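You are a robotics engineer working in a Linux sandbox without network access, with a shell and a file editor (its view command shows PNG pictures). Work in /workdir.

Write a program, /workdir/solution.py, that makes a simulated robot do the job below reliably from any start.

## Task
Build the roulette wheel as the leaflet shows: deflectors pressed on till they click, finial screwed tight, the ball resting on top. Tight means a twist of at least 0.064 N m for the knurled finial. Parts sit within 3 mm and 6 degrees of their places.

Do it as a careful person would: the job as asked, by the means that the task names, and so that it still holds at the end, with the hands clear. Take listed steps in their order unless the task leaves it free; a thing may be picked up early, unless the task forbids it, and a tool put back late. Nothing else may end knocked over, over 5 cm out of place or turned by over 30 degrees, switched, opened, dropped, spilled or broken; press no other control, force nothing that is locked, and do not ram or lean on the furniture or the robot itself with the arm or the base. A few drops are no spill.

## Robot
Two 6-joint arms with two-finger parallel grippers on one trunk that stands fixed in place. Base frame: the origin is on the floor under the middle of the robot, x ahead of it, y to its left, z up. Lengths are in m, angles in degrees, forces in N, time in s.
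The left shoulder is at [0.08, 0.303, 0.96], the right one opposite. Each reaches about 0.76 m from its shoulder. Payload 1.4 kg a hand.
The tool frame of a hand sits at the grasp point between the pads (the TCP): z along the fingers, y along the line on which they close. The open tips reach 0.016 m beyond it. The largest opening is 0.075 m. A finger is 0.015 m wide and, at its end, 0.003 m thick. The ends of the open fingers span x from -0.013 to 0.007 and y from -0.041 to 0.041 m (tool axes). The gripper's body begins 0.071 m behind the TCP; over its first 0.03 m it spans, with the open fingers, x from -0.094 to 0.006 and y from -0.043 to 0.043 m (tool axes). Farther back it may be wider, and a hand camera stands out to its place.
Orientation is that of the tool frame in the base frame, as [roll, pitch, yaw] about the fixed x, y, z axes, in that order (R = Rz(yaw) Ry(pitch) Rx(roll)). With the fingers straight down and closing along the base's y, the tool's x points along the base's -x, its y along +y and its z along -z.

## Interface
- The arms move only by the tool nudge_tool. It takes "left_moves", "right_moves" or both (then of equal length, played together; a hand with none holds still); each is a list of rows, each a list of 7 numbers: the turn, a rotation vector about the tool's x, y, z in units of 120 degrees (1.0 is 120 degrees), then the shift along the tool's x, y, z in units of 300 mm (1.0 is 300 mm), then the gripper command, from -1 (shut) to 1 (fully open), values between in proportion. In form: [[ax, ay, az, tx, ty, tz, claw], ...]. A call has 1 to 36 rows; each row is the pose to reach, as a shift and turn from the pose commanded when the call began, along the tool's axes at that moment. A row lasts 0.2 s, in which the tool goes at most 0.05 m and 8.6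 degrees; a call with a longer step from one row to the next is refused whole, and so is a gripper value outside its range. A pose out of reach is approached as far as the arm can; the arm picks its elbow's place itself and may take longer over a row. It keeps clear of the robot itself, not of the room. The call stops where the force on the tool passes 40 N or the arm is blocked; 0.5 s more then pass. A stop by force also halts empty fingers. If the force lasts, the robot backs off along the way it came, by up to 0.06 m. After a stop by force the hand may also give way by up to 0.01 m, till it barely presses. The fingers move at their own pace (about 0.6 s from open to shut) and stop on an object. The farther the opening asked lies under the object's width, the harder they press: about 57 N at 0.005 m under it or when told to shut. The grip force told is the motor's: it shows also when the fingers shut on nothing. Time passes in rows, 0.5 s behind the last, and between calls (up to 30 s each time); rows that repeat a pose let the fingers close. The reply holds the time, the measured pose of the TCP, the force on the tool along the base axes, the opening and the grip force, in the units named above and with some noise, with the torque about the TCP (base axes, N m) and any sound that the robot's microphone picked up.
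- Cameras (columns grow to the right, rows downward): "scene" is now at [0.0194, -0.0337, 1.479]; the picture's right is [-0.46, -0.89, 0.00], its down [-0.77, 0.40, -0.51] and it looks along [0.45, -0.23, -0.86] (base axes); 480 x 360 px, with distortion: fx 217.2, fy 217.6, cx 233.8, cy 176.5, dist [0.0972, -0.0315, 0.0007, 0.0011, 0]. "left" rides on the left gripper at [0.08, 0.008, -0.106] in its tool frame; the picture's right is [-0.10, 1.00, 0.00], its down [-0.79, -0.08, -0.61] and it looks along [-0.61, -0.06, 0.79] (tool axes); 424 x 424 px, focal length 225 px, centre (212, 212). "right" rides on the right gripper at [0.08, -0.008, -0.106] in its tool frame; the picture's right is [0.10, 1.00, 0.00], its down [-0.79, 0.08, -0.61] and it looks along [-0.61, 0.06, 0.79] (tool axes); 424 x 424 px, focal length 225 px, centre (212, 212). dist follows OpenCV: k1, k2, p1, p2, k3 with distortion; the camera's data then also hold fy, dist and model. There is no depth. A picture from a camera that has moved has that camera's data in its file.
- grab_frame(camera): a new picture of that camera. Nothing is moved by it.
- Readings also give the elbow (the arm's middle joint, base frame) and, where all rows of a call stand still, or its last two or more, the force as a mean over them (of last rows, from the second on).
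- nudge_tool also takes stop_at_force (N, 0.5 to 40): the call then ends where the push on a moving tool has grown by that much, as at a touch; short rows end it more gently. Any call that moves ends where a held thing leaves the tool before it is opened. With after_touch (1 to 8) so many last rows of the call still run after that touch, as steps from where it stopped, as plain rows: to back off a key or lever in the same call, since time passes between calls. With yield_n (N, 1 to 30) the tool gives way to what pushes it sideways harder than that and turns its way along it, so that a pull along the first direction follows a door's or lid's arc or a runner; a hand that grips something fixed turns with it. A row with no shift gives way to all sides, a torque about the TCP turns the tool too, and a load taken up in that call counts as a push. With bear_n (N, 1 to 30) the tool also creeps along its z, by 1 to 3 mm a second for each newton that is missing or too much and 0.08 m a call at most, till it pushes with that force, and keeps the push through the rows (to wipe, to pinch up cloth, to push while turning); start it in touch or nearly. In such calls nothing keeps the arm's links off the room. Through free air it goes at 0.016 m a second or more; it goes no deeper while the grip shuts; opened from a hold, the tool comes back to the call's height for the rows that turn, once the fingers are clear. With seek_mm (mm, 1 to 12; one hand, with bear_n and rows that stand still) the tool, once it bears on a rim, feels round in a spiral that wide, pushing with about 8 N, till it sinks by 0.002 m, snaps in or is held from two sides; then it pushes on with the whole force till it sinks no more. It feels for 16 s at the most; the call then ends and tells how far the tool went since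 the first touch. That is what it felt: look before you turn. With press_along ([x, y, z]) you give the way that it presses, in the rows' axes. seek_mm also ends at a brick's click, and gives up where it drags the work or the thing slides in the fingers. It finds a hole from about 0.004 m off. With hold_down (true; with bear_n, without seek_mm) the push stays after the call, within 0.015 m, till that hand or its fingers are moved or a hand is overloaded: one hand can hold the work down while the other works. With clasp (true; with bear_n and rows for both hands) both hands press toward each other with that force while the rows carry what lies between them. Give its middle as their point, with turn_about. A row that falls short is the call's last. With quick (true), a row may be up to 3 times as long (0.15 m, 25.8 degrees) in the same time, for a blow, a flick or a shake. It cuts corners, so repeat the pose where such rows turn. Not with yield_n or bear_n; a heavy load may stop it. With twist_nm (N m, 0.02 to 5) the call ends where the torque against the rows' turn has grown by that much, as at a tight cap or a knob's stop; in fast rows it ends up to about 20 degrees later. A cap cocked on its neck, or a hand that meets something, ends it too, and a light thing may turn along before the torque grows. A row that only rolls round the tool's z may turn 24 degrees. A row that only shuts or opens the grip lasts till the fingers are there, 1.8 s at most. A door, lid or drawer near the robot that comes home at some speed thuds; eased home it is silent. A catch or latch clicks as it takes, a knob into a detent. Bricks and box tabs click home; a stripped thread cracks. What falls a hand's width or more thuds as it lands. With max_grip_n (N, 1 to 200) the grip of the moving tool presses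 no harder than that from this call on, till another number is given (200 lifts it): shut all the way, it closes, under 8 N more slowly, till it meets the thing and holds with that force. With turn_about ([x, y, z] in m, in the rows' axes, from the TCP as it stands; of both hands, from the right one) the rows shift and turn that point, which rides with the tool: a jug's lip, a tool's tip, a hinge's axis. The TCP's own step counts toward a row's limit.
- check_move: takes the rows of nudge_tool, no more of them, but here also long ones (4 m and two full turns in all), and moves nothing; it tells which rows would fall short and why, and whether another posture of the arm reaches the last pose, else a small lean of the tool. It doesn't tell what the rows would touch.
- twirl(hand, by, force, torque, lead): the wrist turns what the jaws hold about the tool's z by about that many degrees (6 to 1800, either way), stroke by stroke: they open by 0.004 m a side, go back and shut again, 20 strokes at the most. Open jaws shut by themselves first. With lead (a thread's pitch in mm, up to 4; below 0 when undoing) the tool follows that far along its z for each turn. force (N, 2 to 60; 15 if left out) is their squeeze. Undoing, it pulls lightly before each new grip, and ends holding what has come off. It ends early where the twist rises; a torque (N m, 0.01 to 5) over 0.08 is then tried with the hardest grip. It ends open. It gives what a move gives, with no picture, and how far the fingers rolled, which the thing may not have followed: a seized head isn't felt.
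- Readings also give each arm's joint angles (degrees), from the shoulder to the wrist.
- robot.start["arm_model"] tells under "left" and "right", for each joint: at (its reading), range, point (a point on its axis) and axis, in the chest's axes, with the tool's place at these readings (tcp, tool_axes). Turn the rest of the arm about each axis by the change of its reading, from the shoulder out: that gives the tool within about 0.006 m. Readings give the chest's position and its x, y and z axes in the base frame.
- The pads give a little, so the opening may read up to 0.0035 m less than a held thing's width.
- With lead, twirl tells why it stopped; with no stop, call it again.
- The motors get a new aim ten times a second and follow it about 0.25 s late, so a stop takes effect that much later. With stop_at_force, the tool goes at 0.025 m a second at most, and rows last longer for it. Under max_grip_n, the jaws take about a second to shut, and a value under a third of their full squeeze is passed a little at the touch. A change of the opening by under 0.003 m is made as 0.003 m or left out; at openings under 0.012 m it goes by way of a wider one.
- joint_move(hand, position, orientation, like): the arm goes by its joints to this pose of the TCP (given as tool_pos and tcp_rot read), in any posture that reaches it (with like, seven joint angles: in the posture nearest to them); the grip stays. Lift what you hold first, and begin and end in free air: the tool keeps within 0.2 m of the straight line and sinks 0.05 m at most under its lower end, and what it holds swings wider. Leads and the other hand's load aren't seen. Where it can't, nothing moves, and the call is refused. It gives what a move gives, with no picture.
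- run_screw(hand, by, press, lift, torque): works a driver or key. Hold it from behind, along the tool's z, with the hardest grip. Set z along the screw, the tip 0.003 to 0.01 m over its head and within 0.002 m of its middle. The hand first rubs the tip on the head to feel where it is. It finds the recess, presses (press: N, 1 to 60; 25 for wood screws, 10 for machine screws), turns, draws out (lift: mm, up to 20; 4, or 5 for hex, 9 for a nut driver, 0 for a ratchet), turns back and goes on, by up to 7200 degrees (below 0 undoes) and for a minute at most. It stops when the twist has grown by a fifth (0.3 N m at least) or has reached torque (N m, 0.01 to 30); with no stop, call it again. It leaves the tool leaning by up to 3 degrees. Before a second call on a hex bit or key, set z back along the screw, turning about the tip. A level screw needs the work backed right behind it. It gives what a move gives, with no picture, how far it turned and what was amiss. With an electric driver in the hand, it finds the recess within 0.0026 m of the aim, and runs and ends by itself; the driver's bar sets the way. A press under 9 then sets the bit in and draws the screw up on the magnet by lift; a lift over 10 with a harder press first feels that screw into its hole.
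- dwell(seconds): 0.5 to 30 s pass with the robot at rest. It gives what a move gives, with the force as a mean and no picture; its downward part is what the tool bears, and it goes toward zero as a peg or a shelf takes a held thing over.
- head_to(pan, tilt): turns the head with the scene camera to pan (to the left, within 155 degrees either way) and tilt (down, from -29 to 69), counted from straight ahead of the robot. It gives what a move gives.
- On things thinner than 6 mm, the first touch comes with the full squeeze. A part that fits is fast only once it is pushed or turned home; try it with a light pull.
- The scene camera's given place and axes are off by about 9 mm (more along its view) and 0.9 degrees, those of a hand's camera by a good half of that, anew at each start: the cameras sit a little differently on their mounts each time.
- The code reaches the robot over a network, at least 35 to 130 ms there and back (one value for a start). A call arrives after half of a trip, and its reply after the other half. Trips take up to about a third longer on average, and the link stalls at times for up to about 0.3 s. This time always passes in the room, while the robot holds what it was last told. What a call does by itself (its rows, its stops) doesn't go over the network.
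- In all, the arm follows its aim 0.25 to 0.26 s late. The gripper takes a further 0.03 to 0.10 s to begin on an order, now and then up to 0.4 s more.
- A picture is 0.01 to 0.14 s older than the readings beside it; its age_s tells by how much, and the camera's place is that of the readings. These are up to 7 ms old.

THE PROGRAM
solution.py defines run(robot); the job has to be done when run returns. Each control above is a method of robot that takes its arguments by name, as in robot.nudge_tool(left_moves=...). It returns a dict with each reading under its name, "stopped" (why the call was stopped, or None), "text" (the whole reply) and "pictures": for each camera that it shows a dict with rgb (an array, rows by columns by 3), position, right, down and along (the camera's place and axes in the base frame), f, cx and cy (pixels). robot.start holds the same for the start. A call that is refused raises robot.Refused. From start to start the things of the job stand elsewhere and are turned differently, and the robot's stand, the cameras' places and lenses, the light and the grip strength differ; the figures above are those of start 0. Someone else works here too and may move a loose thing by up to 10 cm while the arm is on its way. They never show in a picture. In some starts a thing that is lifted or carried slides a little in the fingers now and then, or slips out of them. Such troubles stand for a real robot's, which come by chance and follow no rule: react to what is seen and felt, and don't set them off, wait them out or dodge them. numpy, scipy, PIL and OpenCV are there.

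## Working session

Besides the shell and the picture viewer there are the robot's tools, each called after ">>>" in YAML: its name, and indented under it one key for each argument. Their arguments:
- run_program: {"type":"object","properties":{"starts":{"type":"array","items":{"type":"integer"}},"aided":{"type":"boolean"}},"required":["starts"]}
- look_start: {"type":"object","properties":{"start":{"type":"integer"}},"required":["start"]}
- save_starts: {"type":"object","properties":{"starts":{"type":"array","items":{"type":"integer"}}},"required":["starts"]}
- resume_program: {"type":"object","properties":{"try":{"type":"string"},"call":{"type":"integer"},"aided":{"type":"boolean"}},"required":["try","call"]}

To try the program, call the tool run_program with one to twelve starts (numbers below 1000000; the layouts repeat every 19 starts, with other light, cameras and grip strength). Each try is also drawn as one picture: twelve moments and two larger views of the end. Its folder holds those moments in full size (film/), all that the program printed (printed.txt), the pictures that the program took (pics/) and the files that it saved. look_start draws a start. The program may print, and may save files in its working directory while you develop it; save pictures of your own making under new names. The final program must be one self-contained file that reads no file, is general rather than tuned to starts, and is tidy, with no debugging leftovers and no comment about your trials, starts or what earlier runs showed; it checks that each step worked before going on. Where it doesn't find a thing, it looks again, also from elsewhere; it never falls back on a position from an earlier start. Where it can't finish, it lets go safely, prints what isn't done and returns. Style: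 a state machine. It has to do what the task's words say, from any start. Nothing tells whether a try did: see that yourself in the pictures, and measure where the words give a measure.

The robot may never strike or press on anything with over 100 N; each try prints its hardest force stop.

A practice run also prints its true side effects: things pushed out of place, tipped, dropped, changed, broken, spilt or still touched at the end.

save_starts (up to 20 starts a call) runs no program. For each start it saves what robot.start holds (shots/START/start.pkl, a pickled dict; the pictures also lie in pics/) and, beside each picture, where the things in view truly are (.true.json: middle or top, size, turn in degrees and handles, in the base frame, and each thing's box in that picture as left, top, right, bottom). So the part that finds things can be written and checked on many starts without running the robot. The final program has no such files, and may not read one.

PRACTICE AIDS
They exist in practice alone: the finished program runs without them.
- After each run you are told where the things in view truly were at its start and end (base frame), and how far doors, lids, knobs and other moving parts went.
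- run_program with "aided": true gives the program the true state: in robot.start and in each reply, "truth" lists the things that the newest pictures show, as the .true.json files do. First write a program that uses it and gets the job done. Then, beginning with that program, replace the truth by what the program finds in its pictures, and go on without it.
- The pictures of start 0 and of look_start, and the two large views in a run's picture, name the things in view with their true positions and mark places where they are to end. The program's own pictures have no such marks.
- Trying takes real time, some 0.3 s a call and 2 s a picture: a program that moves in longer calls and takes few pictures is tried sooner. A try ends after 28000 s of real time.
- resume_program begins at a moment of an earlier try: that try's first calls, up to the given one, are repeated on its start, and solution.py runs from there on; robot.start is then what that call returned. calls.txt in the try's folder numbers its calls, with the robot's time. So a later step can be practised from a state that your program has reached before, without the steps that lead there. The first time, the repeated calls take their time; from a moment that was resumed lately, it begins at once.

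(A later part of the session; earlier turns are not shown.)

```bash
cd /workdir; cat src/k_fitting.py; cat dev/dbg.py; cat dev/sm.py
```

```text
# -------------------------------------------------------------------------------------- fitting

class Fitter(Handler):
    """Fits the held part into the bowl.  Heights count from the part's goal."""
    TWIST, TWIST_GRIP, THREAD, THREAD_PITCH, MOST_STROKES = 0.11, 16, 6 * MM, 1 * MM, 50
    AIMS = np.array(4 * [(0, 0)] + [(1.5, 0), (-1.5, 0), (3, 0), (-3, 0), (0, 0), (0, 1.5), (0, -1.5)]) * MM
    SUNK = 3.3 * MM

    def hand_at(self, carry, height, aside=0.0):
        return pose(height * UP + aside) @ self.bowl.pose @ carry.goal @ inv(carry.part.place)

    def offset(self, carry):
        return pos(carry.part.pose) - pos(self.bowl.pose @ carry.goal)

    def look(self, carry):
        """Where the part is from its goal, by sight."""
        self.check_grip(carry.arm)
        view = carry.arm.view()
        self.see_held(view)
        self.check_bowl(view)
        return self.offset(carry)

    def align(self, carry, height, within):
        self.look(carry)
        carry.arm.settle(self.hand_at(carry, height), within)
        trace('aligned', height / MM, gap(carry.arm.pose, self.hand_at(carry, height)) / spread(MM, DEG))

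    def approach(self, carry):
        kind = carry.part.kind
        self.travel(carry.arm, self.hand_at(carry, max(SPINDLE_TOP, kind.gate) + 0.025 - kind.seat))
        self.align(carry, kind.gate - kind.seat + 0.012, 1.2 * MM)

    def lower(self, carry, height, aside=0.0, **options):
        """Lowers the part, which the soft arm does gently; gives the height at which it then is."""
        carry.arm.line(self.hand_at(carry, height, aside), touching=True, **options)
        trace('lower', height / MM, self.offset(carry) / MM, carry.arm.force, carry.arm.sounds, carry.arm.reply['stopped'])
        return self.offset(carry)[2]

    def wriggle(self, carry, height):
        """Lowers the part slowly, in small circles, so that it finds its way over an edge."""
        arm, u = carry.arm, np.arange(1, 31) / 30
        circles = 2 * MM * np.minimum(u / 0.2, (1 - u) / 0.15).clip(0, 1)[:, None] * level(u * 8 * math.pi)
        step = gap(arm.command_for(self.hand_at(carry, height)), arm.command)
        path = moved(arm.command, np.outer(u, step))
        arm.send(pose(pos(path) + circles, axes(path)), touching=True)
        trace('wriggle', height / MM, self.offset(carry) / MM, arm.force)
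        return self.offset(carry)[2]

    def centre(self, carry, height):
        """Feels where a ring lies in the hand, from how far it can go each way round the spindle's thin end."""
        arm, part, ends = carry.arm, carry.part, []
        arm.settle(self.hand_at(carry, height))
        for way in level(QUARTERS[[0, 2, 1, 3]]):
            self.lower(carry, height, 7 * MM * way)
            ends.append(self.offset(carry) * [1, 1, 0])
        trace('centre', np.mean(ends, 0) / MM)
        shift = pose(-np.mean(ends, 0) @ axes(arm.pose))
        part.place, part.gripped = shift @ part.place, shift @ part.gripped

    def twist(self, carry, height):
        """Presses the part down with a twist, for a close fit binds at some turns.  The wheel and cross go back."""
        arm, part, goal = carry.arm, carry.part, carry.goal
        carry.goal = max(goal @ upright((0, 0, 0), np.array([15, -15]) * DEG),
                         key=lambda T: arm.reaches(self.bowl.pose @ raised(T, height) @ inv(part.place)))
        reached = self.lower(carry, height)
        if part.kind.copies < 36:
            carry.goal = goal
            reached = self.lower(carry, height)
        return reached

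    def dabs(self, carry):
        """Dabs the part onto its peg or spindle till it holds fast; yields how far it sank and missed the aim.

        The camera cannot tell how far off the part is, but where it rests on the top, that is known.
        """
        arm, part, gate = carry.arm, carry.part, carry.part.kind.gate - carry.part.kind.seat
        self.approach(carry)
        self.look(carry)
        for count, (along, across) in enumerate(self.AIMS):
            aim = along * unit(np.cross(arm.pose[:3, 1], -UP)) + across * arm.pose[:3, 1]
            arm.dab(self.hand_at(carry, gate, aim))
            sunk = gate - self.look(carry)[2]
            trace('dab', count, self.offset(carry) / MM, aim / MM, arm.force)
            if sunk < (0 if count else self.SUNK):
                ray = unit(pos(part.place) - pos(arm.mount))
                slope = arm.pose[2, :3] @ ray
                shift = pose(ray * sunk * slope / (slope ** 2 + 0.06))
                part.place, part.gripped = shift @ part.place, shift @ part.gripped
            trace('rests', self.offset(carry) / MM)
            yield sunk, norm((self.offset(carry) - aim)[:2])
            down = self.offset(carry)[2] < gate - self.SUNK
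            self.lower(carry, gate + 5 * MM, self.offset(carry) * [1, 1, 0])
            if down and arm.force[2] < -3.5:
                return
        raise Trouble(f'the {part.name} did not go on')

    def is_threaded(self, carry):
        offset = self.offset(carry)
        return norm(offset[:2]) < 5 * MM and offset[2] < carry.part.kind.gate - carry.part.kind.seat

    def engage(self, carry):
        """Gets the part onto the spindle."""
        for sunk, _ in self.dabs(carry):
            if sunk > self.SUNK:
                return

    def withdraw(self, carry, gap=4 * MM):
        arm = carry.arm
        arm.rise(0, touching=True)
        if arm.held:
            self.release(arm, gap)
        arm.rise(max(SPINDLE_TOP + TABLE + TIP + 0.015 - arm.pose[2, 3], 0.035))

    def press(self, carry):
        """Presses a deflector down, and harder if that took it onto its peg; tells whether it clicked."""
        aside = self.offset(carry) * [1, 1, 0]
        for force in (8, 14, 22):
            self.lower(carry, 0, aside, push=-force * UP)
            carry.fast = 'snap' in carry.arm.sounds or 'click' in carry.arm.sounds
            if carry.fast or self.lower(carry, 0, aside) > self.SUNK:
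                break
        return carry.fast

    def press_on(self, carry):
        """Presses a deflector onto its peg till it clicks, or holds against a light pull."""
        carry.arm.sounds = ''
        if not any((miss < 2 * MM or sunk > self.SUNK) and self.press(carry) for sunk, miss in self.dabs(carry)):
            self.press(carry)
        self.withdraw(carry, 3 * MM)

    def slide_down(self, carry):
        """Takes a ring over the spindle's shoulder and on as far as the hand can go."""
        kind = carry.part.kind
        shoulder, height, sticks = SHOULDER - kind.seat, self.offset(carry)[2], 0
        for _ in range(20):
            if height > shoulder - 7 * MM:
                if sticks % 3:
                    self.centre(carry, shoulder + 3 * MM)
                else:
                    self.look(carry)
                carry.arm.settle(self.hand_at(carry, shoulder + 5 * MM), 0.5 * MM)
                height = self.wriggle(carry, shoulder - 7 * MM)
            target = max(height - 0.015, kind.drop - 4 * MM)
            height = self.lower(carry, target)
            if height > max(target + 5 * MM, kind.drop + self.SUNK):
                sticks += 1
                if kind.copies == 36 or height < shoulder - 7 * MM:
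                    height = self.twist(carry, target - min(sticks - 1, 4) * 2 * MM)
            if height < kind.drop + self.SUNK and target < kind.drop:
                return
            if sticks > 6:
                break
        raise Trouble(f'the {kind.name} sticks on the spindle')

    def slide_on(self, carry):
        """A part on the spindle may hold on to the bowl, so it is always let go before the hand lifts."""
        if self.is_threaded(carry):
            turn = heading((inv(self.bowl.pose @ carry.goal) @ carry.part.pose)[:, 0])
            self.swing_round(carry, turn, 0, self.offset(carry)[2], touching=True)
        else:
            self.engage(carry)
        try:
            self.slide_down(carry)
        finally:
            self.withdraw(carry)

    def stroke_ends(self, carry):
        """How far the hand can swing about the spindle, anticlockwise and clockwise."""
        arm, angles = carry.arm, np.arange(-200, 201, 5) * DEG
        hands = self.bowl.pose @ upright((0, 0, 0), angles) @ carry.goal @ inv(carry.part.place)
        barred = angles[(arm.reaches(hands) < 8 * DEG) | (self.room(hands, 0.036, self.things()) < 3 * MM)]
        return (min(barred[barred > 0].min(initial=4) - 5 * DEG, 100 * DEG),
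                max(barred[barred < 0].max(initial=-4) + 5 * DEG, -100 * DEG))

    def swing_round(self, carry, start, end, height, **options):
        """Swings the hand about the spindle; gives the angle at which it then is."""
        arm, first = carry.arm, self.hand_at(carry, 0)

        def commands(u):
            turns = upright((0, 0, 0), start + u * (end - start))
            hands = raised(self.bowl.pose @ turns @ inv(self.bowl.pose) @ first, height)
            return arm.chain.forward(arm.joints_for(hands) + arm.sag)

        arm.send(arm.eased(commands), **options)
        return heading((inv(self.bowl.pose) @ arm.pose @ inv(first) @ self.bowl.pose)[:, 0])

    def tighten(self, carry):
        """Turns the finial stroke by stroke, till it takes the twist twice running."""
        arm, (back, forth) = carry.arm, self.stroke_ends(carry)
        trace('ends', back / DEG, forth / DEG)
        angle, height, stops = 0.0, min(self.offset(carry)[2], self.THREAD), 0
        for _ in range(self.MOST_STROKES):
            reached = self.swing_round(carry, angle, forth, height - 3 * MM, touching=True, twist_nm=self.TWIST)
            height = max(height - self.THREAD_PITCH * (angle - reached) / (2 * math.pi), 0)
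            stops = stops + 1 if arm.reply['stopped'] else 0
            trace('stroke', angle / DEG, reached / DEG, height / MM, self.offset(carry) / MM, arm.force, arm.reply[arm.side + '_ft_torque'], bool(arm.reply['stopped']))
            carry.fast = stops > 1 and angle - reached < 20 * DEG
            if carry.fast:
                return
            arm.set_opening(carry.part.kind.width + 9 * MM)
            angle = self.swing_round(carry, reached, back, height)
            arm.settle(self.bowl.pose @ upright((0, 0, 0), angle) @ inv(self.bowl.pose) @ self.hand_at(carry, height),
                       1.2 * MM)
            arm.set_opening(0, max_grip_n=self.TWIST_GRIP)
            if arm.opening < carry.part.kind.width - 6 * MM:
                break
        raise Trouble('the finial did not get tight')

    def screw_on(self, carry):
        if not self.is_threaded(carry):
            self.engage(carry)
        try:
            self.tighten(carry)
        finally:
            self.withdraw(carry)

    def lay_on(self, carry):
        """Lays the ball into the finial's cup."""
        self.approach(carry)
        self.align(carry, 4 * MM, 0.5 * MM)
        self.align(carry, 4 * MM, 0.5 * MM)
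        for depth in (3 * MM, 7 * MM, 11 * MM):
            if self.lower(carry, -depth) > 2.5 * MM - depth:
                break
        self.withdraw(carry, 5 * MM)

    def seen_height(self, view, part, goal):
        """How far above its goal a view shows a part, on the goal's axis, and how well."""
        self.check_bowl(view)
        shifts, best = grid(steps(MM, 0.5 * MM), steps(MM, 0.5 * MM), steps(4 * MM, 0.5 * MM)), (0.0, 0.0)
        for height in np.arange(0, part.kind.gate - part.kind.seat + 8 * MM, 8 * MM):
            T = raised(self.bowl.pose @ goal, height)
            edges = view.outline(part.shape, T, self.things(part))
            scores = view.score_shifts(edges, T, shifts, 0.7) * min(len(edges) / 25, 1)
            best = max(best, (scores.max(), height + shifts[scores.argmax(), 2]))
        trace('height', part.name, best[0], best[1] / MM)
        return best[::-1]

    def is_home(self, carry):
        """Looks whether a part sits at its seat, or has dropped beyond the fingers; if not, notes where it is."""
        arm, part, target = carry.arm, carry.part, pos(self.bowl.pose @ carry.seat)
        for turn in (None, 40 * DEG, -40 * DEG):
            view = arm.view() if turn is None else self.look_at(
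                arm, target, 0.15 + SPINDLE_TOP - part.kind.seat, yaw=heading(target - arm.chain.base) + turn)
            height, score = self.seen_height(view, part, carry.seat)
            shows, place = score > (0.7 if part.name == 'ball' else 0.35), raised(carry.seat, height)
            twist, sure = 0.0, True
            if part.name == 'wheel':
                T = self.bowl.pose @ raised(carry.goal, height)
                twist, sure = wrap(heading(carry.goal[:, 0]) + wheel_turn(view, T)), green_pocket(view, T) is not None
            low = height < max(4.2 * MM, part.kind.drop - 4 * MM)
            home = shows or carry.fast if part.name == 'deflector' else shows and low and abs(twist) < 3.5 * DEG
            if sure and (home or shows and low):
                break
        part.place, part.inspected = carry.seat if home else place @ upright((0, 0, 0), twist), True
        if not (shows or home):
            self.lose(part)
        return home and (carry.fast or part.name != 'finial')

import pickle, time, traceback
np.set_printoptions(linewidth=200,suppress=True,precision=2)
class Rec:
    def __init__(s,robot): s.r=robot; s.start=robot.start; s.Refused=robot.Refused; s.log=[]; s.pics=0; s.marks=[]
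    def __getattr__(s,name):
        def call(**kw):
            try: rep=getattr(s.r,name)(**kw)
            except s.Refused as e: s.log.append((name,kw,{'refused':str(e)},None)); raise
            if name!='grab_frame': rep={k:v for k,v in rep.items() if k!='pictures'}
            s.log.append((name,kw,rep,None))
            if name=='grab_frame': rep['pictures'][kw['camera']]['call']=len(s.log)
            if rep.get('heard'): print('   HEARD',rep['heard'],'call',len(s.log))
            if rep.get('stopped'): print('   STOPPED',str(rep['stopped'])[:80],'call',len(s.log))
            return rep
        return call
_print=print
_LOG=open('log.txt','w')
def print(*a): _print(*a,file=_LOG,flush=True)
def show_truth(robot,name):
    T=[r for n,kw,r,_ in robot.log if n=='grab_frame'][-1].get('truth') or []; bw=[t for t in T if 'bowl' in t['name']]
    for t in T:
        if name in t['name'] and bw and norm(np.subtract(t['centre'],bw[0]['centre'])[:2])<0.15:
            B=upright([*bw[0]['centre'][:2],TABLE],bw[0]['yaw']*DEG); print('  TRUTH',t['name'],(np.array(t['centre'])-pos(B))@axes(B)*1e3,'yaw',t['yaw']-bw[0]['yaw'],'tilt',t['tilt'])
_verify=Builder.on_verify
def _v(self):
    name=self.carry.part.name
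    try: return _verify(self)
    finally: show_truth(self.robot,name)
Builder.on_verify=_v
_accept=Bench.accept
def _a(self,view,thing,found,*a,**k):
    ROBOT.marks.append((view.call,thing.name,view.camera,thing.pose,found.pose,found.score)); global _CALL; _CALL=view.call
    r=_accept(self,view,thing,found,*a,**k); _CALL=None; return r
Bench.accept=_a; _CALL=None
_held=Bench.see_held
def _h(self,view,*a,**k):
    p=view.arm.held; T=p.pose; r=_held(self,view,*a,**k); ROBOT.marks.append((view.call,p.name,view.camera,T,p.pose,0.0)); return r
Bench.see_held=_h
_init=HandView.__init__
def _i(self,arm,picture): _init(self,arm,picture); self.call=picture.get('call',0)
HandView.__init__=_i
def trace(*items):
    if items[0]=='STATE': items+=('cpu',int(time.process_time()))
    print(*[f'{x:.2f}' if isinstance(x,float) else x for x in items],f'#{_CALL or len(ROBOT.log)}')
def run(robot):
    global ROBOT,B
    ROBOT=Rec(robot); B=Builder(ROBOT)
    try: B.run()
    except Exception: print(traceback.format_exc()); _print(traceback.format_exc()[-400:])
    _print('left',[k.name for k,_ in B.todo],'cpu',int(time.process_time()))
    pickle.dump((robot.start,ROBOT.log,ROBOT.marks),open('log.pkl','wb'))
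"""sm.py runprefix: compact summary of each run's log"""
import sys,glob,re,os
for d in sorted(glob.glob(f'/workdir/runs/{sys.argv[1]}*'),key=lambda d:(d.split('/')[-1][:3],int(d.split('start')[-1]))):
    if not os.path.exists(d+'/log.txt'): continue
    L=open(d+'/log.txt').read().split('\n'); out=[]; dabs=0; carry=''
    for l in L:
        w=l.split()
        if not w: continue
        if w[0]=='carry': carry=f"{w[1][:4]}{'' if len(w)<6 else '/'+w[3][0]+w[4].split('.')[0]}"
        elif w[0]=='dab': dabs+=1
        elif w[0]=='STATE':
            if dabs: out[-1]+=f'x{dabs}'; dabs=0
            if w[1]=='FIT': out.append(carry)
            elif w[1]=='SET_DOWN': out.append('('+carry+')')
            elif w[1] in('SEARCH','SURVEY','FIND_BOWL'): out.append(w[1][:4]+w[-1])
        elif 'torque grew' in l: out[-1]+='!'
        elif w[0]=='STOPPED': out.append('<'+l.split('):')[1].split(';')[0][:34]+l[l.rindex(' '):]+'>')
        elif w[0] in ('Traceback',) or w[0].endswith(':') or w[0] in('The','No','Not'): out.append('<'+l.strip()[:90]+'>')
        elif w[0]=='HEARD' and 'snap' not in l and 'click' not in l: out.append('<'+l.strip()[:50]+'>')
    print(os.path.basename(d),' '.join(out))
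```

```bash
cd /workdir; cat dev/lg.sh dev/t_cmd.py dev/up.py dev/rq.py dev/rp.py dev/env.py; ls runs | tail -30; python3 dev/sm.py 047
```

```text
#!/bin/bash
# lg.sh start from to [regex]
d=$(ls -d /workdir/runs/*start$1 | tail -1); [ -d /workdir/runs/$1 ] && d=/workdir/runs/$1
awk -v a=$2 -v b=$3 '{n=split($0,x,"#"); if (n>1) k=x[n]+0; if (k>=a && k<=b) print}' $d/log.txt | grep -E "${4:-.}" | sed -E 's/ +/ /g; s/\[ /[/g' | cut -c1-${W:-150}
import sys,pickle,os
sys.path.insert(0,'/workdir/dev'); from rp import *
import numpy as np
r,a,b=sys.argv[1],int(sys.argv[2]),int(sys.argv[3])
d=rundir(r); f=f'/tmp/cmd_{os.path.basename(d)}.pkl'
if not os.path.exists(f):
    start,log,_=pickle.load(open(d+'/log.pkl','rb'))
    src=open(d+'/solution.py').read(); src=src[:src.index('import pickle, time')]+open('/workdir/dev/dbg.py').read()
    os.makedirs('/tmp/rp/x',exist_ok=True); os.chdir('/tmp/rp/x'); ns={'__name__':'__main__'}; exec(compile(src,'sol','exec'),ns)
    R=[]; send=ns['Arm'].send
    def s(self,commands,*aa,**k):
        sag=self.sag.copy(); out=send(self,commands,*aa,**k); R.append((len(ns['ROBOT'].log),self.side,np.array(commands[-1]),self.read,sag,self.reply[self.side+'_joint angles'],self.force,bool(self.reply['stopped']),k.get('touching',False),self.held and self.held.name)); return out
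    ns['Arm'].send=s
    try: ns['run'](Fake(start,log,int(sys.argv[4]) if len(sys.argv)>4 else 10**9))
    except Stop: pass
    pickle.dump(R,open(f,'wb'))
R=pickle.load(open(f,'rb')); exec(open('/workdir/dev/env.py').read()); np.set_printoptions(precision=1)
for n,side,C,T,sag,J,F,stop,touch,held in R:
    if a<=n<=b:
        ch=Chain([0.06,-0.3 if side=='right' else 0.3,0.96])
        def rzp(T): return np.array([norm((pos(T)-ch.base)[:2])*1e3,T[2,3]*1e3,np.arccos(-T[2,2])/DEG])
        print(n,'cmd',rzp(C),'q',ch.inverse(C)[1:4]/DEG,'read-cmd',rzp(T)-rzp(C),'J',np.array(J)[[1,3,4]],'sag',sag[1:4]/DEG,'S' if stop else '')
"""up.py: state of a run at a call, carried over into the CURRENT sources.  exec this; gives B and all names."""
import sys,pickle,os,time
sys.path.insert(0,'/workdir/dev'); import rp
exec(open('/workdir/dev/env.py').read()); exec(compile(open('/workdir/src/z_machine.py').read(),'z','exec'))
def state(run,upto):
    f=f'/tmp/state_{os.path.basename(rp.rundir(run))}_{upto}.pkl'
    if not os.path.exists(f):
        ns=rp.replay(run,upto); b=ns['B']; c=b.calibration; T=[b.bowl,b.leaflet,b.stand]+b.parts; O=T+b.arms
        D=dict(errors=c.errors,cov=c.covariance,postures=c.postures,order=[T.index(t) for t in c.things],
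               things=[(t.place,O.index(t.carrier) if t.carrier else None,{k:getattr(t,k) for k in('grasp','gripped','inspected','tried') if hasattr(t,k)}) for t in T],
               arms=[{k:v for k,v in vars(a).items() if k not in('robot','calibration','chain','held')} for a in b.arms],
               border=b.border,ground=b.ground,todo=[(k.name,s) for k,s in b.todo],cal=[b.arms.index(a) for a in b.calibrated],
               working=b.working and b.arms.index(b.working),fitted=[T.index(t) for t in b.fitted])
        pickle.dump(D,open(f,'wb'))
    D=pickle.load(open(f,'rb')); start,log,_=pickle.load(open(rp.rundir(run)+'/log.pkl','rb'))
    B=Builder(rp.Fake(start,log,10**9)); B.robot.k=upto; c=B.calibration; T=[B.bowl,B.leaflet,B.stand]+B.parts; O=T+B.arms
    c.errors,c.covariance,c.postures,c.things=D['errors'],D['cov'],D['postures'],[T[i] for i in D['order']]
    for t,(place,car,more) in zip(T,D['things']):
        t.place,t.carrier=place,None if car is None else O[car]; vars(t).update(more)
        if t.carrier in B.arms: t.carrier.held=t
    for a,v in zip(B.arms,D['arms']): vars(a).update(v)
    B.border,B.ground,B.todo=D['border'],D['ground'],[(KINDS[k],s) for k,s in D['todo']]; B.calibrated={B.arms[i] for i in D['cal']}
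    B.working=None if D['working'] is None else B.arms[D['working']]; B.fitted=[T[i] for i in D['fitted']]; B.bowl_found=True; B.log=log
    return B
def part(B,name,k=0): return [p for p in B.parts if p.name==name][k]
def show(c): print('carry',c.part and c.part.name,round(c.cost,2),c.arm and c.arm.side,c.arm and round(c.part.kind.pitch[c.grasp[1]]/DEG),'seat' if c.seat is not None else 'table',None if c.goal is None else (pos(c.goal),round(tilt_of(c.goal)/DEG)))
"""rq.py run upto: replays a run's logged replies through the CURRENT solution.py (smoke test; valid while the calls agree)"""
import sys,pickle,os
sys.path.insert(0,'/workdir/dev'); from rp import *
d=rundir(sys.argv[1]); start,log,_=pickle.load(open(d+'/log.pkl','rb'))
os.makedirs('/tmp/rq',exist_ok=True); os.chdir('/tmp/rq'); ns={'__name__':'__main__'}; exec(compile(open('/workdir/solution.py').read(),'sol','exec'),ns)
F=Fake(start,log,int(sys.argv[2]))
try: ns['run'](F)
except Stop: pass
print('calls',F.k)
"""replay(run, upto): runs the run's own program on its logged replies; returns the namespace"""
import pickle,os,sys,glob
class Stop(BaseException): pass
class Fake:
    class Refused(Exception): pass
    def __init__(s,start,log,upto): s.start=start; s.log=log; s.k=0; s.upto=upto
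    def __getattr__(s,name):
        def call(**kw):
            if s.k>=min(s.upto,len(s.log)): raise Stop()
            n,_,rep,_=s.log[s.k]; s.k+=1
            assert n==name,(n,name,s.k)
            if 'refused' in rep: raise s.Refused(rep['refused'])
            return rep
        return call
def rundir(r): return sorted(glob.glob(f'/workdir/runs/*_start{r}'))[-1] if str(r).isdigit() else f'/workdir/runs/{r}'
def replay(run,upto=10**9):
    d=rundir(run); start,log,_=pickle.load(open(d+'/log.pkl','rb'))
    src=open(d+'/solution.py').read(); src=src[:src.index('import pickle, time')]+open('/workdir/dev/dbg.py').read()
    w='/tmp/rp/'+os.path.basename(d); os.makedirs(w,exist_ok=True); os.chdir(w); ns={'__name__':'__main__'}; exec(compile(src,'sol','exec'),ns)
    try: ns['run'](Fake(start,log,upto))
    except Stop as e: ns["_exc"]=e
    os.chdir('/workdir'); return ns
if __name__=='__main__':
    ns=replay(sys.argv[1],int(sys.argv[2]) if len(sys.argv)>2 else 10**9); d=rundir(sys.argv[1])
    pickle.dump(ns['ROBOT'].marks,open(d+'/marks.pkl','wb')); os.system(f'cp /tmp/rp/{os.path.basename(d)}/log.txt {d}/log2.txt')
import glob,pickle,json,sys,time
for _f in sorted(glob.glob('/workdir/src/[a-y]_*.py')): exec(compile(open(_f).read(),_f,'exec'))
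np.set_printoptions(linewidth=200,suppress=True,precision=2)
def canvas(view,s=1): return cv2.resize(np.uint8(view.image[...,::-1]),None,fx=s,fy=s,interpolation=cv2.INTER_CUBIC)
def draw(im,view,shape,T,s=1,col=(0,255,0),others=(),r=0,every=2.5):
    e=view.outline(shape,T,others,every)
    for u in view.trace(e,T)[0]: cv2.circle(im,tuple(np.int32(np.round((u+0.5)*s-0.5))),r,col,-1)
def sheet(L,n,name='z'):
    L=list(L); L+=[np.zeros_like(L[0])]*(-len(L)%n)
    cv2.imwrite(f'/workdir/pics/{name}.png',np.vstack([np.hstack(L[k:k+n]) for k in range(0,len(L),n)]))
045_start41
045_start42
045_start46
045_start47
045_start48
046_start38
046_start41
046_start42
046_start46
046_start47
046_start48
047_start50
047_start52
047_start53
047_start54
047_start55
047_start56
047_start63
047_start64
047_start66
047_start67
050_start2
051_start63
052_start63
053_start63
054_start63
055_start63
056_start63
057_start2
058_start9
047_start50 FIND#4 SURV#14 (cone/r13) SEAR#83 defl/r1x2 defl/r1x1 defl/r21x2 (defl/l5) defl/r1x1 spac/r5x1 bear/r5x1 whee/r17x1 cone/r1x1 turr/r25x2 cros/r1x1 coll/r1x1 fini/r1!!!!x1 ball/r1 <The wheel is built.>
047_start52 FIND#4 <FIND_BOWL: the bowl and the leaflet were not found> FIND#14 <FIND_BOWL: the bowl and the leaflet were not found> FIND#24 <FIND_BOWL: the bowl and the leaflet were not found> FIND#34 <FIND_BOWL: the bowl and the leaflet were not found> FIND#44 <FIND_BOWL: the bowl and the leaflet were not found> FIND#54 <FIND_BOWL: the bowl and the leaflet were not found> FIND#64 <FIND_BOWL: the bowl and the leaflet were not found> FIND#74 <FIND_BOWL: the bowl and the leaflet were not found> FIND#84 <FIND_BOWL: the bowl and the leaflet were not found> <Not done: deflector, deflector, deflector, deflector, spacer, bearing, wheel, cone, turret>
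047_start53 FIND#4 SURV#14 defl/r1x1 defl/r1x1 (fini/r105) SEAR#156 <The cross is not where it seemed to be.> SEAR#164 (fini/r90) SEAR#190 (fini/r90) SEAR#216 (fini/r90) SEAR#247 (fini/r-90) SEAR#277 (fini/r-90) SEAR#308 (fini/r-90) SEAR#342 (fini/r-90) SEAR#372 (fini/r-90) SEAR#399 (fini/r-90) SEAR#428 (fini/r-90) SEAR#459 (fini/r-90) SEAR#491 (fini/r-90) <Not done: deflector, deflector, spacer, bearing, wheel, cone, turret, cross, collar, finia>
047_start54 FIND#4 <FIND_BOWL: the right camera did not see the bowl where it was> FIND#15 SURV#26 defl/r13x1 defl/r17x2 defl/r21x1 defl/r25x1 <PICK: the spacer does not show under the hand> spac/r1x1 bear/r5x1 < the held thing left the tool 325> <PICK: the wheel slipped out of the fingers> SEAR#326 whee/r25 <HEARD thud call 351> < the held thing left the tool 351> <FIT: the right arm was stopped: stopped in row 5 (right hand): the held thing left the too> <RECOVER: the wheel slipped out of the fingers> SEAR#352 whee/r17x1 cone/r1x1 turr/r1x1 cros/r1x1 (coll/r37) coll/r1x1 fini/r1!!!x2 <PICK: the ball does not show under the hand> <PICK: the ball does not show under the hand> <PICK: the ball does not show under the hand> ball/r-11 <The wheel is built.>
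047_start55 FIND#4 SURV#14 (cone/r29) SEAR#90 defl/r5x1 defl/r17x1 (defl/l1) defl/r1x2 defl/r37x2 <PICK: the spacer does not show under the hand> <PICK: the spacer does not show under the hand> <PICK: the spacer does not show under the hand> <PICK: the spacer does not show under the hand> <The spacer is not where it seemed to be.> SEAR#306 SEAR#316 SURV#316 SEAR#400 SURV#400 <PICK: the spacer does not show under the hand> <PICK: the spacer does not show under the hand> spac/r25x1 bear/r5x1 whee/r29x1 cone/r21x1 turr/r5x1 cros/r13x1 coll/r25x1 fini/r5!!!x1 ball/r5 <The wheel is built.>
047_start56 FIND#4 SURV#14 (cone/r1) SEAR#86 defl/r1x1 defl/r9x4 defl/r-3x4 (defl/r37) <The cone is not where it seemed to be.> SEAR#285 defl/r21 <FIT: the deflector did not go on>x11 defl/r21 <FIT: the deflector did not go on>x11 (defl/r21) defl/r1x1 spac/r1x1 bear/r1x1 whee/r5x1 cone/r1x1 turr/r1x1 cros/r1x1 coll/r1x1 fini/r1!!!x2 ball/r1 <The wheel is built.>
047_start63 FIND#4 SURV#14 defl/l9x1 defl/l17x2 (defl/l-11) defl/l29x1 (defl/l9) defl/r33x1 spac/r25 < the held thing left the tool 280> <FIT: the right arm was stopped: stopped in row 1 (right hand): the held thing left the too> <RECOVER: the spacer slipped out of the fingers> < the held thing left the tool 281> SEAR#281 spac/r25x1 bear/r25x1 <PICK: the fingers did not close on the wheel> < the force on the tool passed its  402> < the force on the tool passed its  406> <PICK: something is in the way of the right hand> < the arm was blocked 415> < the force on the tool passed its  431> <PICK: something is in the way of the right hand> < the force on the tool passed its  447> < the force on the tool passed its  448> < the force on the tool passed its  449> <PICK: something is in the way of the right hand> <The wheel is not where it seemed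 to be.> SEAR#450 SEAR#463 SURV#463 SEAR#527 SURV#527 < the force on the tool passed its  611> <PICK: the fingers did not close on the wheel> (whee/r61) whee/r49x1 cone/l21x2 < the held thing left the tool 759> <PICK: the turret slipped out of the fingers> SEAR#760 turr/l21x1 cros/l21x1 coll/l21x1 fini/l25!!x2 ball/r25 <The wheel is built.>
047_start64 FIND#4 SURV#14 defl/l17x4 defl/l29x3 defl/l41x4 <The deflector is not where it seemed to be.> SEAR#289 SEAR#295 SURV#295 defl/r41x1 spac/r33x1 bear/r33x1 whee/r53x1 <VERIFY: the wheel is not at its seat> whee/r33 <VERIFY: the wheel is not at its seat> whee/r33 cone/r33x5 turr/l33x1 cros/l33x1 coll/l33x1 fini/r33!!x4 ball/r33 <The wheel is built.>
047_start66 FIND#4 SURV#14 (cone/r1) SEAR#101 defl/r9x1 defl/r1x1 defl/r9x1 defl/r37x3 spac/r5x1 bear/r5x1 whee/r41x1 <VERIFY: the wheel is not at its seat> whee/r5 <VERIFY: the wheel is not at its seat> whee/r5 cone/r5x1 turr/r29x1 cros/r5x1 coll/r1x1 fini/r1!!!x1 ball/r5 <The wheel is built.>
047_start67 FIND#4 SURV#14 (turr/r1) SEAR#145 defl/r9x1 defl/r1x1 (defl/l1) defl/r1x1 defl/r49x2 spac/r13x1 bear/r9x1 <The wheel is not where it seemed to be.> SEAR#411 (whee/r37) whee/r13x1 cone/r13x1 turr/r13x1 cros/r29x1 coll/r13x1 fini/r29!!!x2 ball/r9 <The wheel is built.>
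```

```bash
cd /workdir; OMP_NUM_THREADS=1 timeout 550 python3 dev/t_cmd.py 047_start63 385 452 700 | cut -c1-170; OMP_NUM_THREADS=1 timeout 550 python3 dev/t_cmd.py 047_start63 600 650 700 | cut -c1-170
```

```text
385 cmd [708.1 797.2  57. ] q [81. 31. 11.] read-cmd [ 0.1 -0.9 -0.2] J [81.5 30.  11.5] sag [ 0.4 -0.8  0.7] 
387 cmd [709.1 789.7  56.4] q [83.9 26.4 13.3] read-cmd [ 3.6 11.1  1.8] J [82.3 28.4 11.1] sag [ 0.   0.2 -0.1] 
388 cmd [707.2 785.2  55.5] q [85.1 24.4 15.1] read-cmd [0.4 2.  0.8] J [83.4 27.9 12.5] sag [ 1.2 -1.9  1.8] 
389 cmd [709.  790.1  55.9] q [85.3 23.1 15.7] read-cmd [1.1 5.1 0.7] J [84.  25.1 14.3] sag [ 1.5 -3.2  2.4] 
391 cmd [709.  790.1  55.9] q [85.3 23.1 15.7] read-cmd [-5.4 -5.2 -1.2] J [83.9 26.4 15. ] sag [ 1.3 -2.6  1.8] 
392 cmd [709.  790.1  55.9] q [85.3 23.1 15.7] read-cmd [ -7.6 -15.5  -2.2] J [85.2 25.4 15.6] sag [ 1.3 -2.6  1.8] 
393 cmd [673.1 950.8  53.6] q [66.  23.6 36.9] read-cmd [-1.4 -0.4  0.4] J [63.4 29.  33.6] sag [ 1.3 -2.6  1.8] 
394 cmd [632.7 871.3  45.6] q [57.1 54.  23.3] read-cmd [3.5 6.6 1.1] J [56.9 53.6 22.8] sag [ 2.1 -4.8  2.9] 
396 cmd [626.7 863.4  45.4] q [59.8 50.  28.4] read-cmd [1.3 3.9 0.6] J [59.3 50.4 27.8] sag [ 1.  -1.2  1.2] 
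398 cmd [713.  845.7  60.6] q [78.  28.4 14.1] read-cmd [ -6.3 -18.2  -1.9] J [78.2 30.8 13.6] sag [ 0.5 -0.6  0.7] 
399 cmd [713.  845.7  60.6] q [78.  28.4 14.1] read-cmd [-0.9 -1.2  0. ] J [77.7 29.3 13.5] sag [-0.2 -1.7  0.7] 
401 cmd [723.  828.7  62.1] q [85.8 17.6 15.4] read-cmd [-12.9 -31.5  -3.7] J [83.9 25.9 12.8] sag [-0.2 -1.7  0.7] 
402 cmd [728.  844.   64.1] q [85.7 15.8 15.2] read-cmd [-28.1 -70.2  -8.3] J [83.8 29.5 12.1] sag [ 1.2 -6.6  2.1] S
403 cmd [728.  844.   64.1] q [85.7 15.8 15.2] read-cmd [-26.7 -69.1  -8.9] J [86.7 22.9 16.4] sag [ 1.2 -6.6  2.1] 
404 cmd [738.7 885.3  69.2] q [82.9 16.4 12.2] read-cmd [-10.  -38.4  -4.8] J [85.7 15.5 15.2] sag [-0.2 -7.4  0. ] 
405 cmd [734.4 865.1  67. ] q [82.9 19.  11.7] read-cmd [ 3.8 21.4  2.1] J [81.8 18.3 11.5] sag [-2.5 -0.5 -2.8] 
406 cmd [719.5 812.3  60.9] q [85.9 20.1 14. ] read-cmd [-17.  -38.4  -4.5] J [84.5 28.5 11.7] sag [-0.1  0.5 -0.8] S
407 cmd [720.4 815.2  61.3] q [85.9 19.7 14. ] read-cmd [-17.9 -38.1  -4.8] J [84.2 28.4 12.1] sag [-0.1  0.5 -0.8] 
409 cmd [726.5 837.6  64.5] q [83.  23.2 10.5] read-cmd [ 1.6 10.4  0.9] J [81.4 24.7  9.4] sag [ 1.1 -6.1  1.2] 
410 cmd [718.4 807.7  61.1] q [86.4 20.3 13.5] read-cmd [-18.9 -39.6  -5.3] J [85.4 27.6 12.7] sag [ 1.7 -3.2  1.3] 
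411 cmd [727.1 838.7  64.8] q [82.9 23.2 10.2] read-cmd [-5.6 -8.1 -1.8] J [82.1 25.4 10.7] sag [ 1.1 -6.1  0.9] 
412 cmd [723.9 820.5  63.1] q [85.5 20.8 11.9] read-cmd [-11.6 -24.   -3.4] J [84.4 26.1 11.2] sag [ 1.2 -3.6  0.1] 
413 cmd [726.1 830.7  64. ] q [84.1 22.  11. ] read-cmd [-13.9 -32.5  -4.3] J [84.  26.3 11.3] sag [ 1.1 -4.9  0.4] 
414 cmd [727.6 835.7  64.6] q [83.9 21.8 10.8] read-cmd [-21.7 -42.   -6.6] J [82.7 28.7 12. ] sag [ 0.7 -4.7  0. ] 
415 cmd [691.3 974.6  62. ] q [65.4 25.1 28.8] read-cmd [   4.6 -208.1   -7. ] J [84.8 28.6 13.2] sag [ 1.1 -6.1  1.2] S
416 cmd [683.6 864.1  58.6] q [65.1 48.4  9.4] read-cmd [ 3.3 17.8  1.4] J [63.9 47.8  9.6] sag [ 1.1 -6.1  1.2] 
417 cmd [647.3 863.   45.7] q [62.8 45.1 26.5] read-cmd [1.1 7.8 1.5] J [61.  47.7 24.2] sag [ 1.4 -1.5  0.3] 
419 cmd [713.6 836.3  59.8] q [80.8 24.2 16.2] read-cmd [ 2.3 16.3  1.8] J [77.6 28.5 13.2] sag [ 1.9 -2.1  1.6] 
420 cmd [713.6 836.3  59.8] q [80.8 24.2 16.2] read-cmd [ 1.9 14.4  1.5] J [77.7 28.6 13.3] sag [ 2.8 -3.8  2.8] 
422 cmd [714.9 802.3  59.3] q [87.5 18.1 16.3] read-cmd [ -7.6 -12.2  -1.6] J [84.  26.7 12.6] sag [ 2.8 -3.8  2.8] 
423 cmd [721.1 822.6  61.7] q [84.4 21.6 13.2] read-cmd [-7.2 -9.5 -1.6] J [82.1 27.1 11.7] sag [ 3.2 -7.5  3.5] 
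424 cmd [722.6 822.5  62.1] q [84.9 20.9 13. ] read-cmd [ -9.9 -18.9  -2.6] J [83.3 26.4 11.8] sag [ 3.  -6.7  2.5] 
425 cmd [725.  831.7  63.1] q [84.4 20.5 12.9] read-cmd [ -6.5 -13.7  -1.7] J [82.5 26.2 10.8] sag [ 2.1 -6.3  2. ] 
427 cmd [724.3 807.1  62.6] q [87.1 20.2 11. ] read-cmd [ 1.  14.8  1.2] J [83.2 25.7  8.1] sag [ 2.1 -5.7  2.1] 
428 cmd [719.2 790.6  60.8] q [88.3 20.  11.8] read-cmd [-5.6 -1.1 -0.7] J [84.2 28.3  8.4] sag [ 3.2 -5.5  2.7] 
429 cmd [721.1 797.7  61.8] q [86.9 22.2 10.1] read-cmd [-4.4 -6.  -1. ] J [85.3 26.1  8.8] sag [ 3.9 -7.8  3.3] 
430 cmd [722.1 798.8  61.9] q [87.9 19.9 11.3] read-cmd [ -7.9 -11.1  -1.5] J [84.4 28.5  7.7] sag [ 2.6 -5.4  2.1] 
431 cmd [723.4 807.   62.7] q [86.1 22.3  9.9] read-cmd [-15.3 -37.6  -4.2] J [85.6 28.8  8.2] sag [ 3.2 -7.9  3.2] S
432 cmd [723.4 807.   62.7] q [86.1 22.3  9.9] read-cmd [-1.8  5.5 -0.2] J [83.9 25.5  9. ] sag [ 3.2 -7.9  3.2] 
433 cmd [722.6 797.5  61.9] q [88.4 19.1 11.4] read-cmd [-11.5 -20.1  -2.7] J [85.8 27.1  8.9] sag [ 2.4 -4.6  1.5] 
435 cmd [723.5 827.8  63.8] q [82.5 25.7  9.2] read-cmd [ 3.1 14.2  1.2] J [81.4 25.7  9. ] sag [ 2.6 -7.4  2.4] 
436 cmd [718.1 803.9  61.1] q [86.6 20.7 13. ] read-cmd [-4.8 -4.  -0.9] J [84.  26.3 10.9] sag [ 1.7 -2.2  0.9] 
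437 cmd [720.3 813.7  62.2] q [84.7 23.1 11.3] read-cmd [ -5.7 -13.5  -1.8] J [84.8 24.8 11.4] sag [ 2.3 -4.7  1.8] 
438 cmd [722.5 818.9  62.7] q [85.3 21.2 12. ] read-cmd [-10.7 -20.8  -3. ] J [83.9 26.4 11.3] sag [ 0.9 -2.8  0.5] 
439 cmd [695.6 963.3  62.3] q [66.3 26.2 26.4] read-cmd [-1.4  7.1  0.8] J [64.2 29.3 24.6] sag [ 2.6 -7.4  2.4] 
440 cmd [646.9 857.8  51.7] q [56.9 61.2 10.1] read-cmd [2.9 8.9 0.9] J [56.6 60.4 10.5] sag [ 2.6 -4.6  2. ] 
442 cmd [640.5 851.3  51.4] q [59.5 56.9 15.9] read-cmd [1.2 8.7 0.7] J [58.6 57.  15.7] sag [ 1.3 -1.   0.5] 
444 cmd [714.5 840.5  60.5] q [79.5 26.4 14.5] read-cmd [ -6.3 -12.1  -1.9] J [79.2 28.4 14.8] sag [ 0.8 -0.4  0.2] 
445 cmd [714.5 840.5  60.5] q [79.5 26.4 14.5] read-cmd [-4.2 -6.4 -1.2] J [79.1 28.  14.7] sag [ 0.2 -1.3 -0.1] 
447 cmd [723.  827.6  62. ] q [86.4 16.6 15.9] read-cmd [-20.1 -46.6  -6. ] J [84.8 26.  14.3] sag [ 0.2 -1.3 -0.1] S
448 cmd [723.  827.6  62. ] q [86.4 16.6 15.9] read-cmd [-18.8 -49.3  -5.8] J [86.  24.3 14.5] sag [ 0.2 -1.3 -0.1] S
449 cmd [722.9 827.7  62.1] q [86.4 16.6 15.9] read-cmd [-22.  -51.   -6.6] J [85.4 25.4 15. ] sag [ 0.2 -1.3 -0.1] S
450 cmd [679.5 957.7  57. ] q [67.2 21.6 35.3] read-cmd [-2.4  6.2 -0. ] J [66.3 22.1 35.8] sag [ 0.2 -1.3 -0.1] 
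451 cmd [618.7 860.   39.6] q [59.7 48.5 32.4] read-cmd [-2.5 -1.7 -0.9] J [60.1 47.8 33.6] sag [ 0.6 -0.8 -0.4] 
600 cmd [717.  816.6  65.4] q [81.5 31.3  4.5] read-cmd [-0.6  8.6  0.4] J [79.9 32.9  4.1] sag [ 0.5 -0.8 -0.1] 
602 cmd [716.4 789.5  64.8] q [85.2 29.4  3.2] read-cmd [1.4 9.7 0.7] J [83.8 30.7  2.6] sag [ 1.  -1.2  0.3] 
603 cmd [713.4 786.2  64.2] q [85.  30.   3.7] read-cmd [1.9 7.7 0.5] J [84.3 30.1  3.7] sag [ 1.  -0.9  0.5] 
604 cmd [715.6 793.9  65.1] q [84.2 30.7  2.8] read-cmd [-1.1 -1.6 -0.3] J [84.1 31.1  2.9] sag [ 0.6 -0.3 -0.1] 
605 cmd [717.2 798.3  65.3] q [84.  30.2  3.2] read-cmd [-0.7  2.3 -0.1] J [83.4 30.7  3.3] sag [ 0.5 -0.4 -0. ] 
606 cmd [714.9 786.9  64.7] q [85.  30.4  2.7] read-cmd [1.2 8.7 0.5] J [84.  30.8  2.8] sag [ 0.8 -0.4 -0.2] 
608 cmd [716.6 786.8  64.6] q [92.  15.7 11.2] read-cmd [ 8.2 30.9  3.2] J [86.1 23.3  5.7] sag [ 0.8 -0.6  0.1] 
609 cmd [709.3 771.1  62.6] q [90.7 20.4 10.2] read-cmd [-0.6  3.3  0.3] J [88.  25.4  7.4] sag [ 4.3 -5.8  4. ] 
610 cmd [713.2 781.1  63.8] q [90.1 20.2  9.7] read-cmd [-2.2  2.9  0.1] J [86.  28.1  5.5] sag [ 3.5 -5.6  3.3] 
611 cmd [713.4 783.6  64.1] q [89.1 21.9  8.6] read-cmd [-10.1 -20.4  -2.3] J [87.4 28.3  6.5] sag [ 4.2 -7.3  4. ] S
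612 cmd [713.4 783.6  64.1] q [89.1 21.9  8.6] read-cmd [ 1.2 10.1  0.9] J [86.5 25.7  6.3] sag [ 4.2 -7.3  4. ] 
613 cmd [714.8 784.   63.9] q [90.  19.9  9.7] read-cmd [ 0.6 10.3  1. ] J [86.3 26.   6.2] sag [ 3.1 -5.3  3. ] 
614 cmd [713.9 784.6  64.1] q [89.5 20.8  9.2] read-cmd [ 2.1 13.8  1.1] J [86.2 25.4  6.6] sag [ 3.5 -6.2  3.5] 
616 cmd [713.9 784.6  64.1] q [89.5 20.8  9.2] read-cmd [ 1.7 14.5  1.1] J [86.1 25.4  6.8] sag [ 3.7 -5.6  3.2] 
617 cmd [713.9 784.6  64.1] q [89.5 20.8  9.2] read-cmd [0.9 7.9 0.9] J [86.8 25.3  6.4] sag [ 3.7 -5.6  3.2] 
618 cmd [700.  930.6  64.3] q [72.1 23.1 24.3] read-cmd [-1.6 10.7  1.3] J [67.5 30.8 19.6] sag [ 3.7 -5.6  3.2] 
619 cmd [644.6 857.6  44.1] q [63.9 43.4 28.6] read-cmd [ 2.8 11.2  1.6] J [62.5 44.4 27.3] sag [ 4.4 -7.1  4.2] 
621 cmd [714.2 833.6  63.5] q [75.3 38.8  3.3] read-cmd [ 0.3 17.1  1.2] J [72.8 41.   2.4] sag [ 2.5 -3.   2. ] 
622 cmd [714.2 833.6  63.5] q [75.3 38.8  3.3] read-cmd [ 1.3 17.3  1.7] J [72.9 41.2  1.5] sag [ 2.3 -2.3  1.4] 
624 cmd [711.1 798.2  63.4] q [77.8 42.  -2.3] read-cmd [ 2.6 18.6  1.7] J [75.6 43.5 -3.4] sag [ 2.3 -2.3  1.4] 
626 cmd [712.5 779.8  63.6] q [80.7 40.4 -3.9] read-cmd [ 3.8 17.6  1.7] J [79.  41.3 -4.7] sag [ 2.1 -2.   1.3] 
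627 cmd [711.5 784.1  63.6] q [79.7 41.5 -3.9] read-cmd [2.  7.3 0.8] J [79.1 41.9 -4.5] sag [ 1.7 -1.3  1.2] 
628 cmd [712.  787.5  64. ] q [79.2 42.  -4.3] read-cmd [1.1 6.3 0.6] J [78.5 42.4 -4.7] sag [ 1.2 -0.7  0.8] 
629 cmd [714.  791.9  64.6] q [79.2 41.6 -4.5] read-cmd [0.3 6.7 0.4] J [78.2 42.4 -4.7] sag [ 1.2 -0.8  0.7] 
631 cmd [711.8 778.   63.8] q [80.4 41.8 -5.2] read-cmd [ 3.5 17.9  1.8] J [78.5 43.  -6.3] sag [ 1.3 -0.9  0.6] 
632 cmd [711.  776.   63.3] q [80.6 41.3 -4.5] read-cmd [ 4.2 18.8  2.2] J [78.6 43.  -6.3] sag [ 1.6 -1.2  1. ] 
633 cmd [710.4 774.6  62.9] q [80.8 41.1 -4. ] read-cmd [ 4.6 17.3  2. ] J [79.2 41.7 -5. ] sag [ 1.7 -1.4  1.5] 
634 cmd [711.3 781.1  63.6] q [79.8 42.  -4.6] read-cmd [1.1 7.  0.9] J [78.9 43.1 -5.5] sag [ 1.4 -0.9  1.2] 
635 cmd [714.  787.1  64.4] q [79.8 41.3 -4.6] read-cmd [-0.8  4.9  0.5] J [78.6 43.1 -5.8] sag [ 1.4 -1.2  1.2] 
636 cmd [712.2 778.8  63.5] q [80.6 40.9 -4.2] read-cmd [ 2.4 14.2  1.7] J [78.7 43.  -6.1] sag [ 1.6 -1.7  1.3] 
637 cmd [712.  778.6  63.4] q [80.7 40.6 -3.9] read-cmd [ 2.8 15.6  1.6] J [78.8 42.3 -5.3] sag [ 1.6 -1.9  1.6] 
639 cmd [712.  778.6  63.4] q [80.7 40.6 -3.9] read-cmd [ 3.  15.4  1.6] J [78.9 42.1 -5.2] sag [ 1.7 -1.7  1.4] 
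640 cmd [713.1 823.9  63.6] q [75.4 41.1  0.7] read-cmd [ -8.1 -13.6  -2.3] J [75.3 42.6  1.7] sag [ 1.7 -1.7  1.4] 
642 cmd [677.4 837.2  64.5] q [ 61.8  66.3 -12. ] read-cmd [-10. -16.  -3.] J [ 62.   67.3 -10.2] sag [ 0.8 -1.6 -0.3] 
643 cmd [679.  811.7  65.3] q [ 65.   66.9 -16.6] read-cmd [-8.4 -5.4 -2. ] J [ 64.1  68.2 -15.1] sag [ 0.3 -1.4 -1.3] 
644 cmd [681.4 799.1  65.8] q [ 67.2  65.9 -18.4] read-cmd [-7.5 -4.4 -2. ] J [ 66.3  67.2 -16.8] sag [ 0.5 -1.6 -1.3] 
645 cmd [683.4 802.8  66.1] q [ 67.2  65.4 -18.2] read-cmd [-8.6 -6.1 -1.9] J [ 66.3  67.1 -16.9] sag [ 0.5 -1.6 -1.3] 
646 cmd [683.4 802.8  66.1] q [ 67.2  65.4 -18.2] read-cmd [-2.1  3.5 -0.3] J [ 66.3  66.1 -17.6] sag [ 0.5 -1.6 -1.3] 
647 cmd [690.4 875.4  68.5] q [ 60.1  63.8 -11.8] read-cmd [-1.1  6.4  1.2] J [ 59.   65.5 -13.6] sag [ 0.5 -1.6 -1.3] 
648 cmd [615.7 871.3  39.2] q [58.9 47.4 34.6] read-cmd [0.8 8.  1.8] J [56.7 50.5 31.9] sag [ 1.2 -1.6  0.7] 
650 cmd [679.8 825.2  51.2] q [71.4 40.2 17.3] read-cmd [ 2.  19.7  2.1] J [68.4 43.1 15.2] sag [ 2.2 -2.6  2. ] 
```

```bash
cd /workdir; ls -lt dev/*.py | head -40; for f in dev/only_*drag*.py dev/only_*pull*.py; do [ -f $f ] && echo "== $f" && cat $f; done; ls runs | awk -F_ '{a[$2]=a[$2]" "$1} END{for(k in a) print k":"a[k]}' | sort -V | tr '\n' ';'
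```

```text
-rw-r--r-- 1 agent agent 1586 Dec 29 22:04 dev/t_push.py
-rw-r--r-- 1 agent agent 1167 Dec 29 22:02 dev/t_roll.py
-rw-r--r-- 1 agent agent 1768 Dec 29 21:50 dev/only_pinch.py
-rw-r--r-- 1 agent agent 2157 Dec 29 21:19 dev/only_cam.py
-rw-r--r-- 1 agent agent 1636 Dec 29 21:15 dev/only_reach.py
-rw-r--r-- 1 agent agent 1505 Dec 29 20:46 dev/t_cmd.py
-rw-r--r-- 1 agent agent  960 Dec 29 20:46 dev/t_calls.py
-rw-r--r-- 1 agent agent 2349 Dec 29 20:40 dev/up.py
-rw-r--r-- 1 agent agent  904 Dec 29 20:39 dev/t_cast3.py
-rw-r--r-- 1 agent agent  818 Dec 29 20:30 dev/det2.py
-rw-r--r-- 1 agent agent 1124 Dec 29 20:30 dev/t_cast2.py
-rw-r--r-- 1 agent agent  926 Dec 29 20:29 dev/t_cast.py
-rw-r--r-- 1 agent agent  797 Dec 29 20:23 dev/mk_heads.py
-rw-r--r-- 1 agent agent  560 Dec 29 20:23 dev/t_sb.py
-rw-r--r-- 1 agent agent  958 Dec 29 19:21 dev/t_fs.py
-rw-r--r-- 1 agent agent  383 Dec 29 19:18 dev/t_tr.py
-rw-r--r-- 1 agent agent 1085 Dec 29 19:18 dev/t_mv.py
-rw-r--r-- 1 agent agent  606 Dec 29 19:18 dev/t_b2.py
-rw-r--r-- 1 agent agent 1207 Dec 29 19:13 dev/sm.py
-rw-r--r-- 1 agent agent  948 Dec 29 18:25 dev/t_close.py
-rw-r--r-- 1 agent agent 1422 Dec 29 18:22 dev/rp.py
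-rw-r--r-- 1 agent agent 1090 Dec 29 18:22 dev/t_miss.py
-rw-r--r-- 1 agent agent  832 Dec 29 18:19 dev/t_ball.py
-rw-r--r-- 1 agent agent  486 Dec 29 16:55 dev/t45.py
-rw-r--r-- 1 agent agent 1316 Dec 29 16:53 dev/t44.py
-rw-r--r-- 1 agent agent 1018 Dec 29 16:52 dev/t43.py
-rw-r--r-- 1 agent agent 1601 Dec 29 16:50 dev/t42.py
-rw-r--r-- 1 agent agent 1289 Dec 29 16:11 dev/names.py
-rw-r--r-- 1 agent agent  516 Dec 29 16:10 dev/rq.py
-rw-r--r-- 1 agent agent 1279 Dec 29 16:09 dev/t41.py
-rw-r--r-- 1 agent agent 1194 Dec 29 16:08 dev/t40.py
-rw-r--r-- 1 agent agent  756 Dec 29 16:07 dev/t39.py
-rw-r--r-- 1 agent agent 1259 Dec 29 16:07 dev/t38.py
-rw-r--r-- 1 agent agent 1159 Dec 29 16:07 dev/t37.py
-rw-r--r-- 1 agent agent  889 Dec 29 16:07 dev/t36.py
-rw-r--r-- 1 agent agent 2657 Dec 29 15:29 dev/dbg.py
-rw-r--r-- 1 agent agent  879 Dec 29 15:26 dev/hd.py
-rw-r--r-- 1 agent agent  986 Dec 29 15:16 dev/xb.py
-rw-r--r-- 1 agent agent  764 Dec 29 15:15 dev/th.py
-rw-r--r-- 1 agent agent 1503 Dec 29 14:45 dev/t5.py
start0: 003 004 006 008 010 011 035 036 037 038 039 040 041 043;start1: 002 007 035 037 040 042;start2: 008 011 023 024 025 050 057;start3: 005 026 027 028 032;start4: 009 012 013 014 015 016 017 018 019 020 021 022 031;start5: 008 035 036 037 040 042;start6: 013 042;start7: 013 042;start8: 008 011 032 033 036 037 040;start9: 013 015 032 058;start10: 013 032;start11: 013 036 037 040 042;start12: 011 035;start13: 013 032 042;start14: 013 035 036;start15: 013 032 034 036 037 040;start16: 013 031;start17: 013 032;start18: 013 035;start19: 029;start20: 029;start21: 029;start22: 029;start23: 029;start24: 029;start25: 029;start26: 029;start27: 029;start28: 029;start29: 030;start30: 030;start31: 030;start32: 030;start33: 030;start34: 030;start35: 030;start36: 030;start37: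 030;start38: 045 046;start39: 044;start41: 045 046;start42: 045 046;start44: 044;start45: 044;start46: 045 046;start47: 045 046;start48: 045 046;start50: 047;start51: 044;start52: 047;start53: 047;start54: 047;start55: 047;start56: 047;start63: 047 051 052 053 054 055 056;start64: 047;start66: 047;start67: 047;
```

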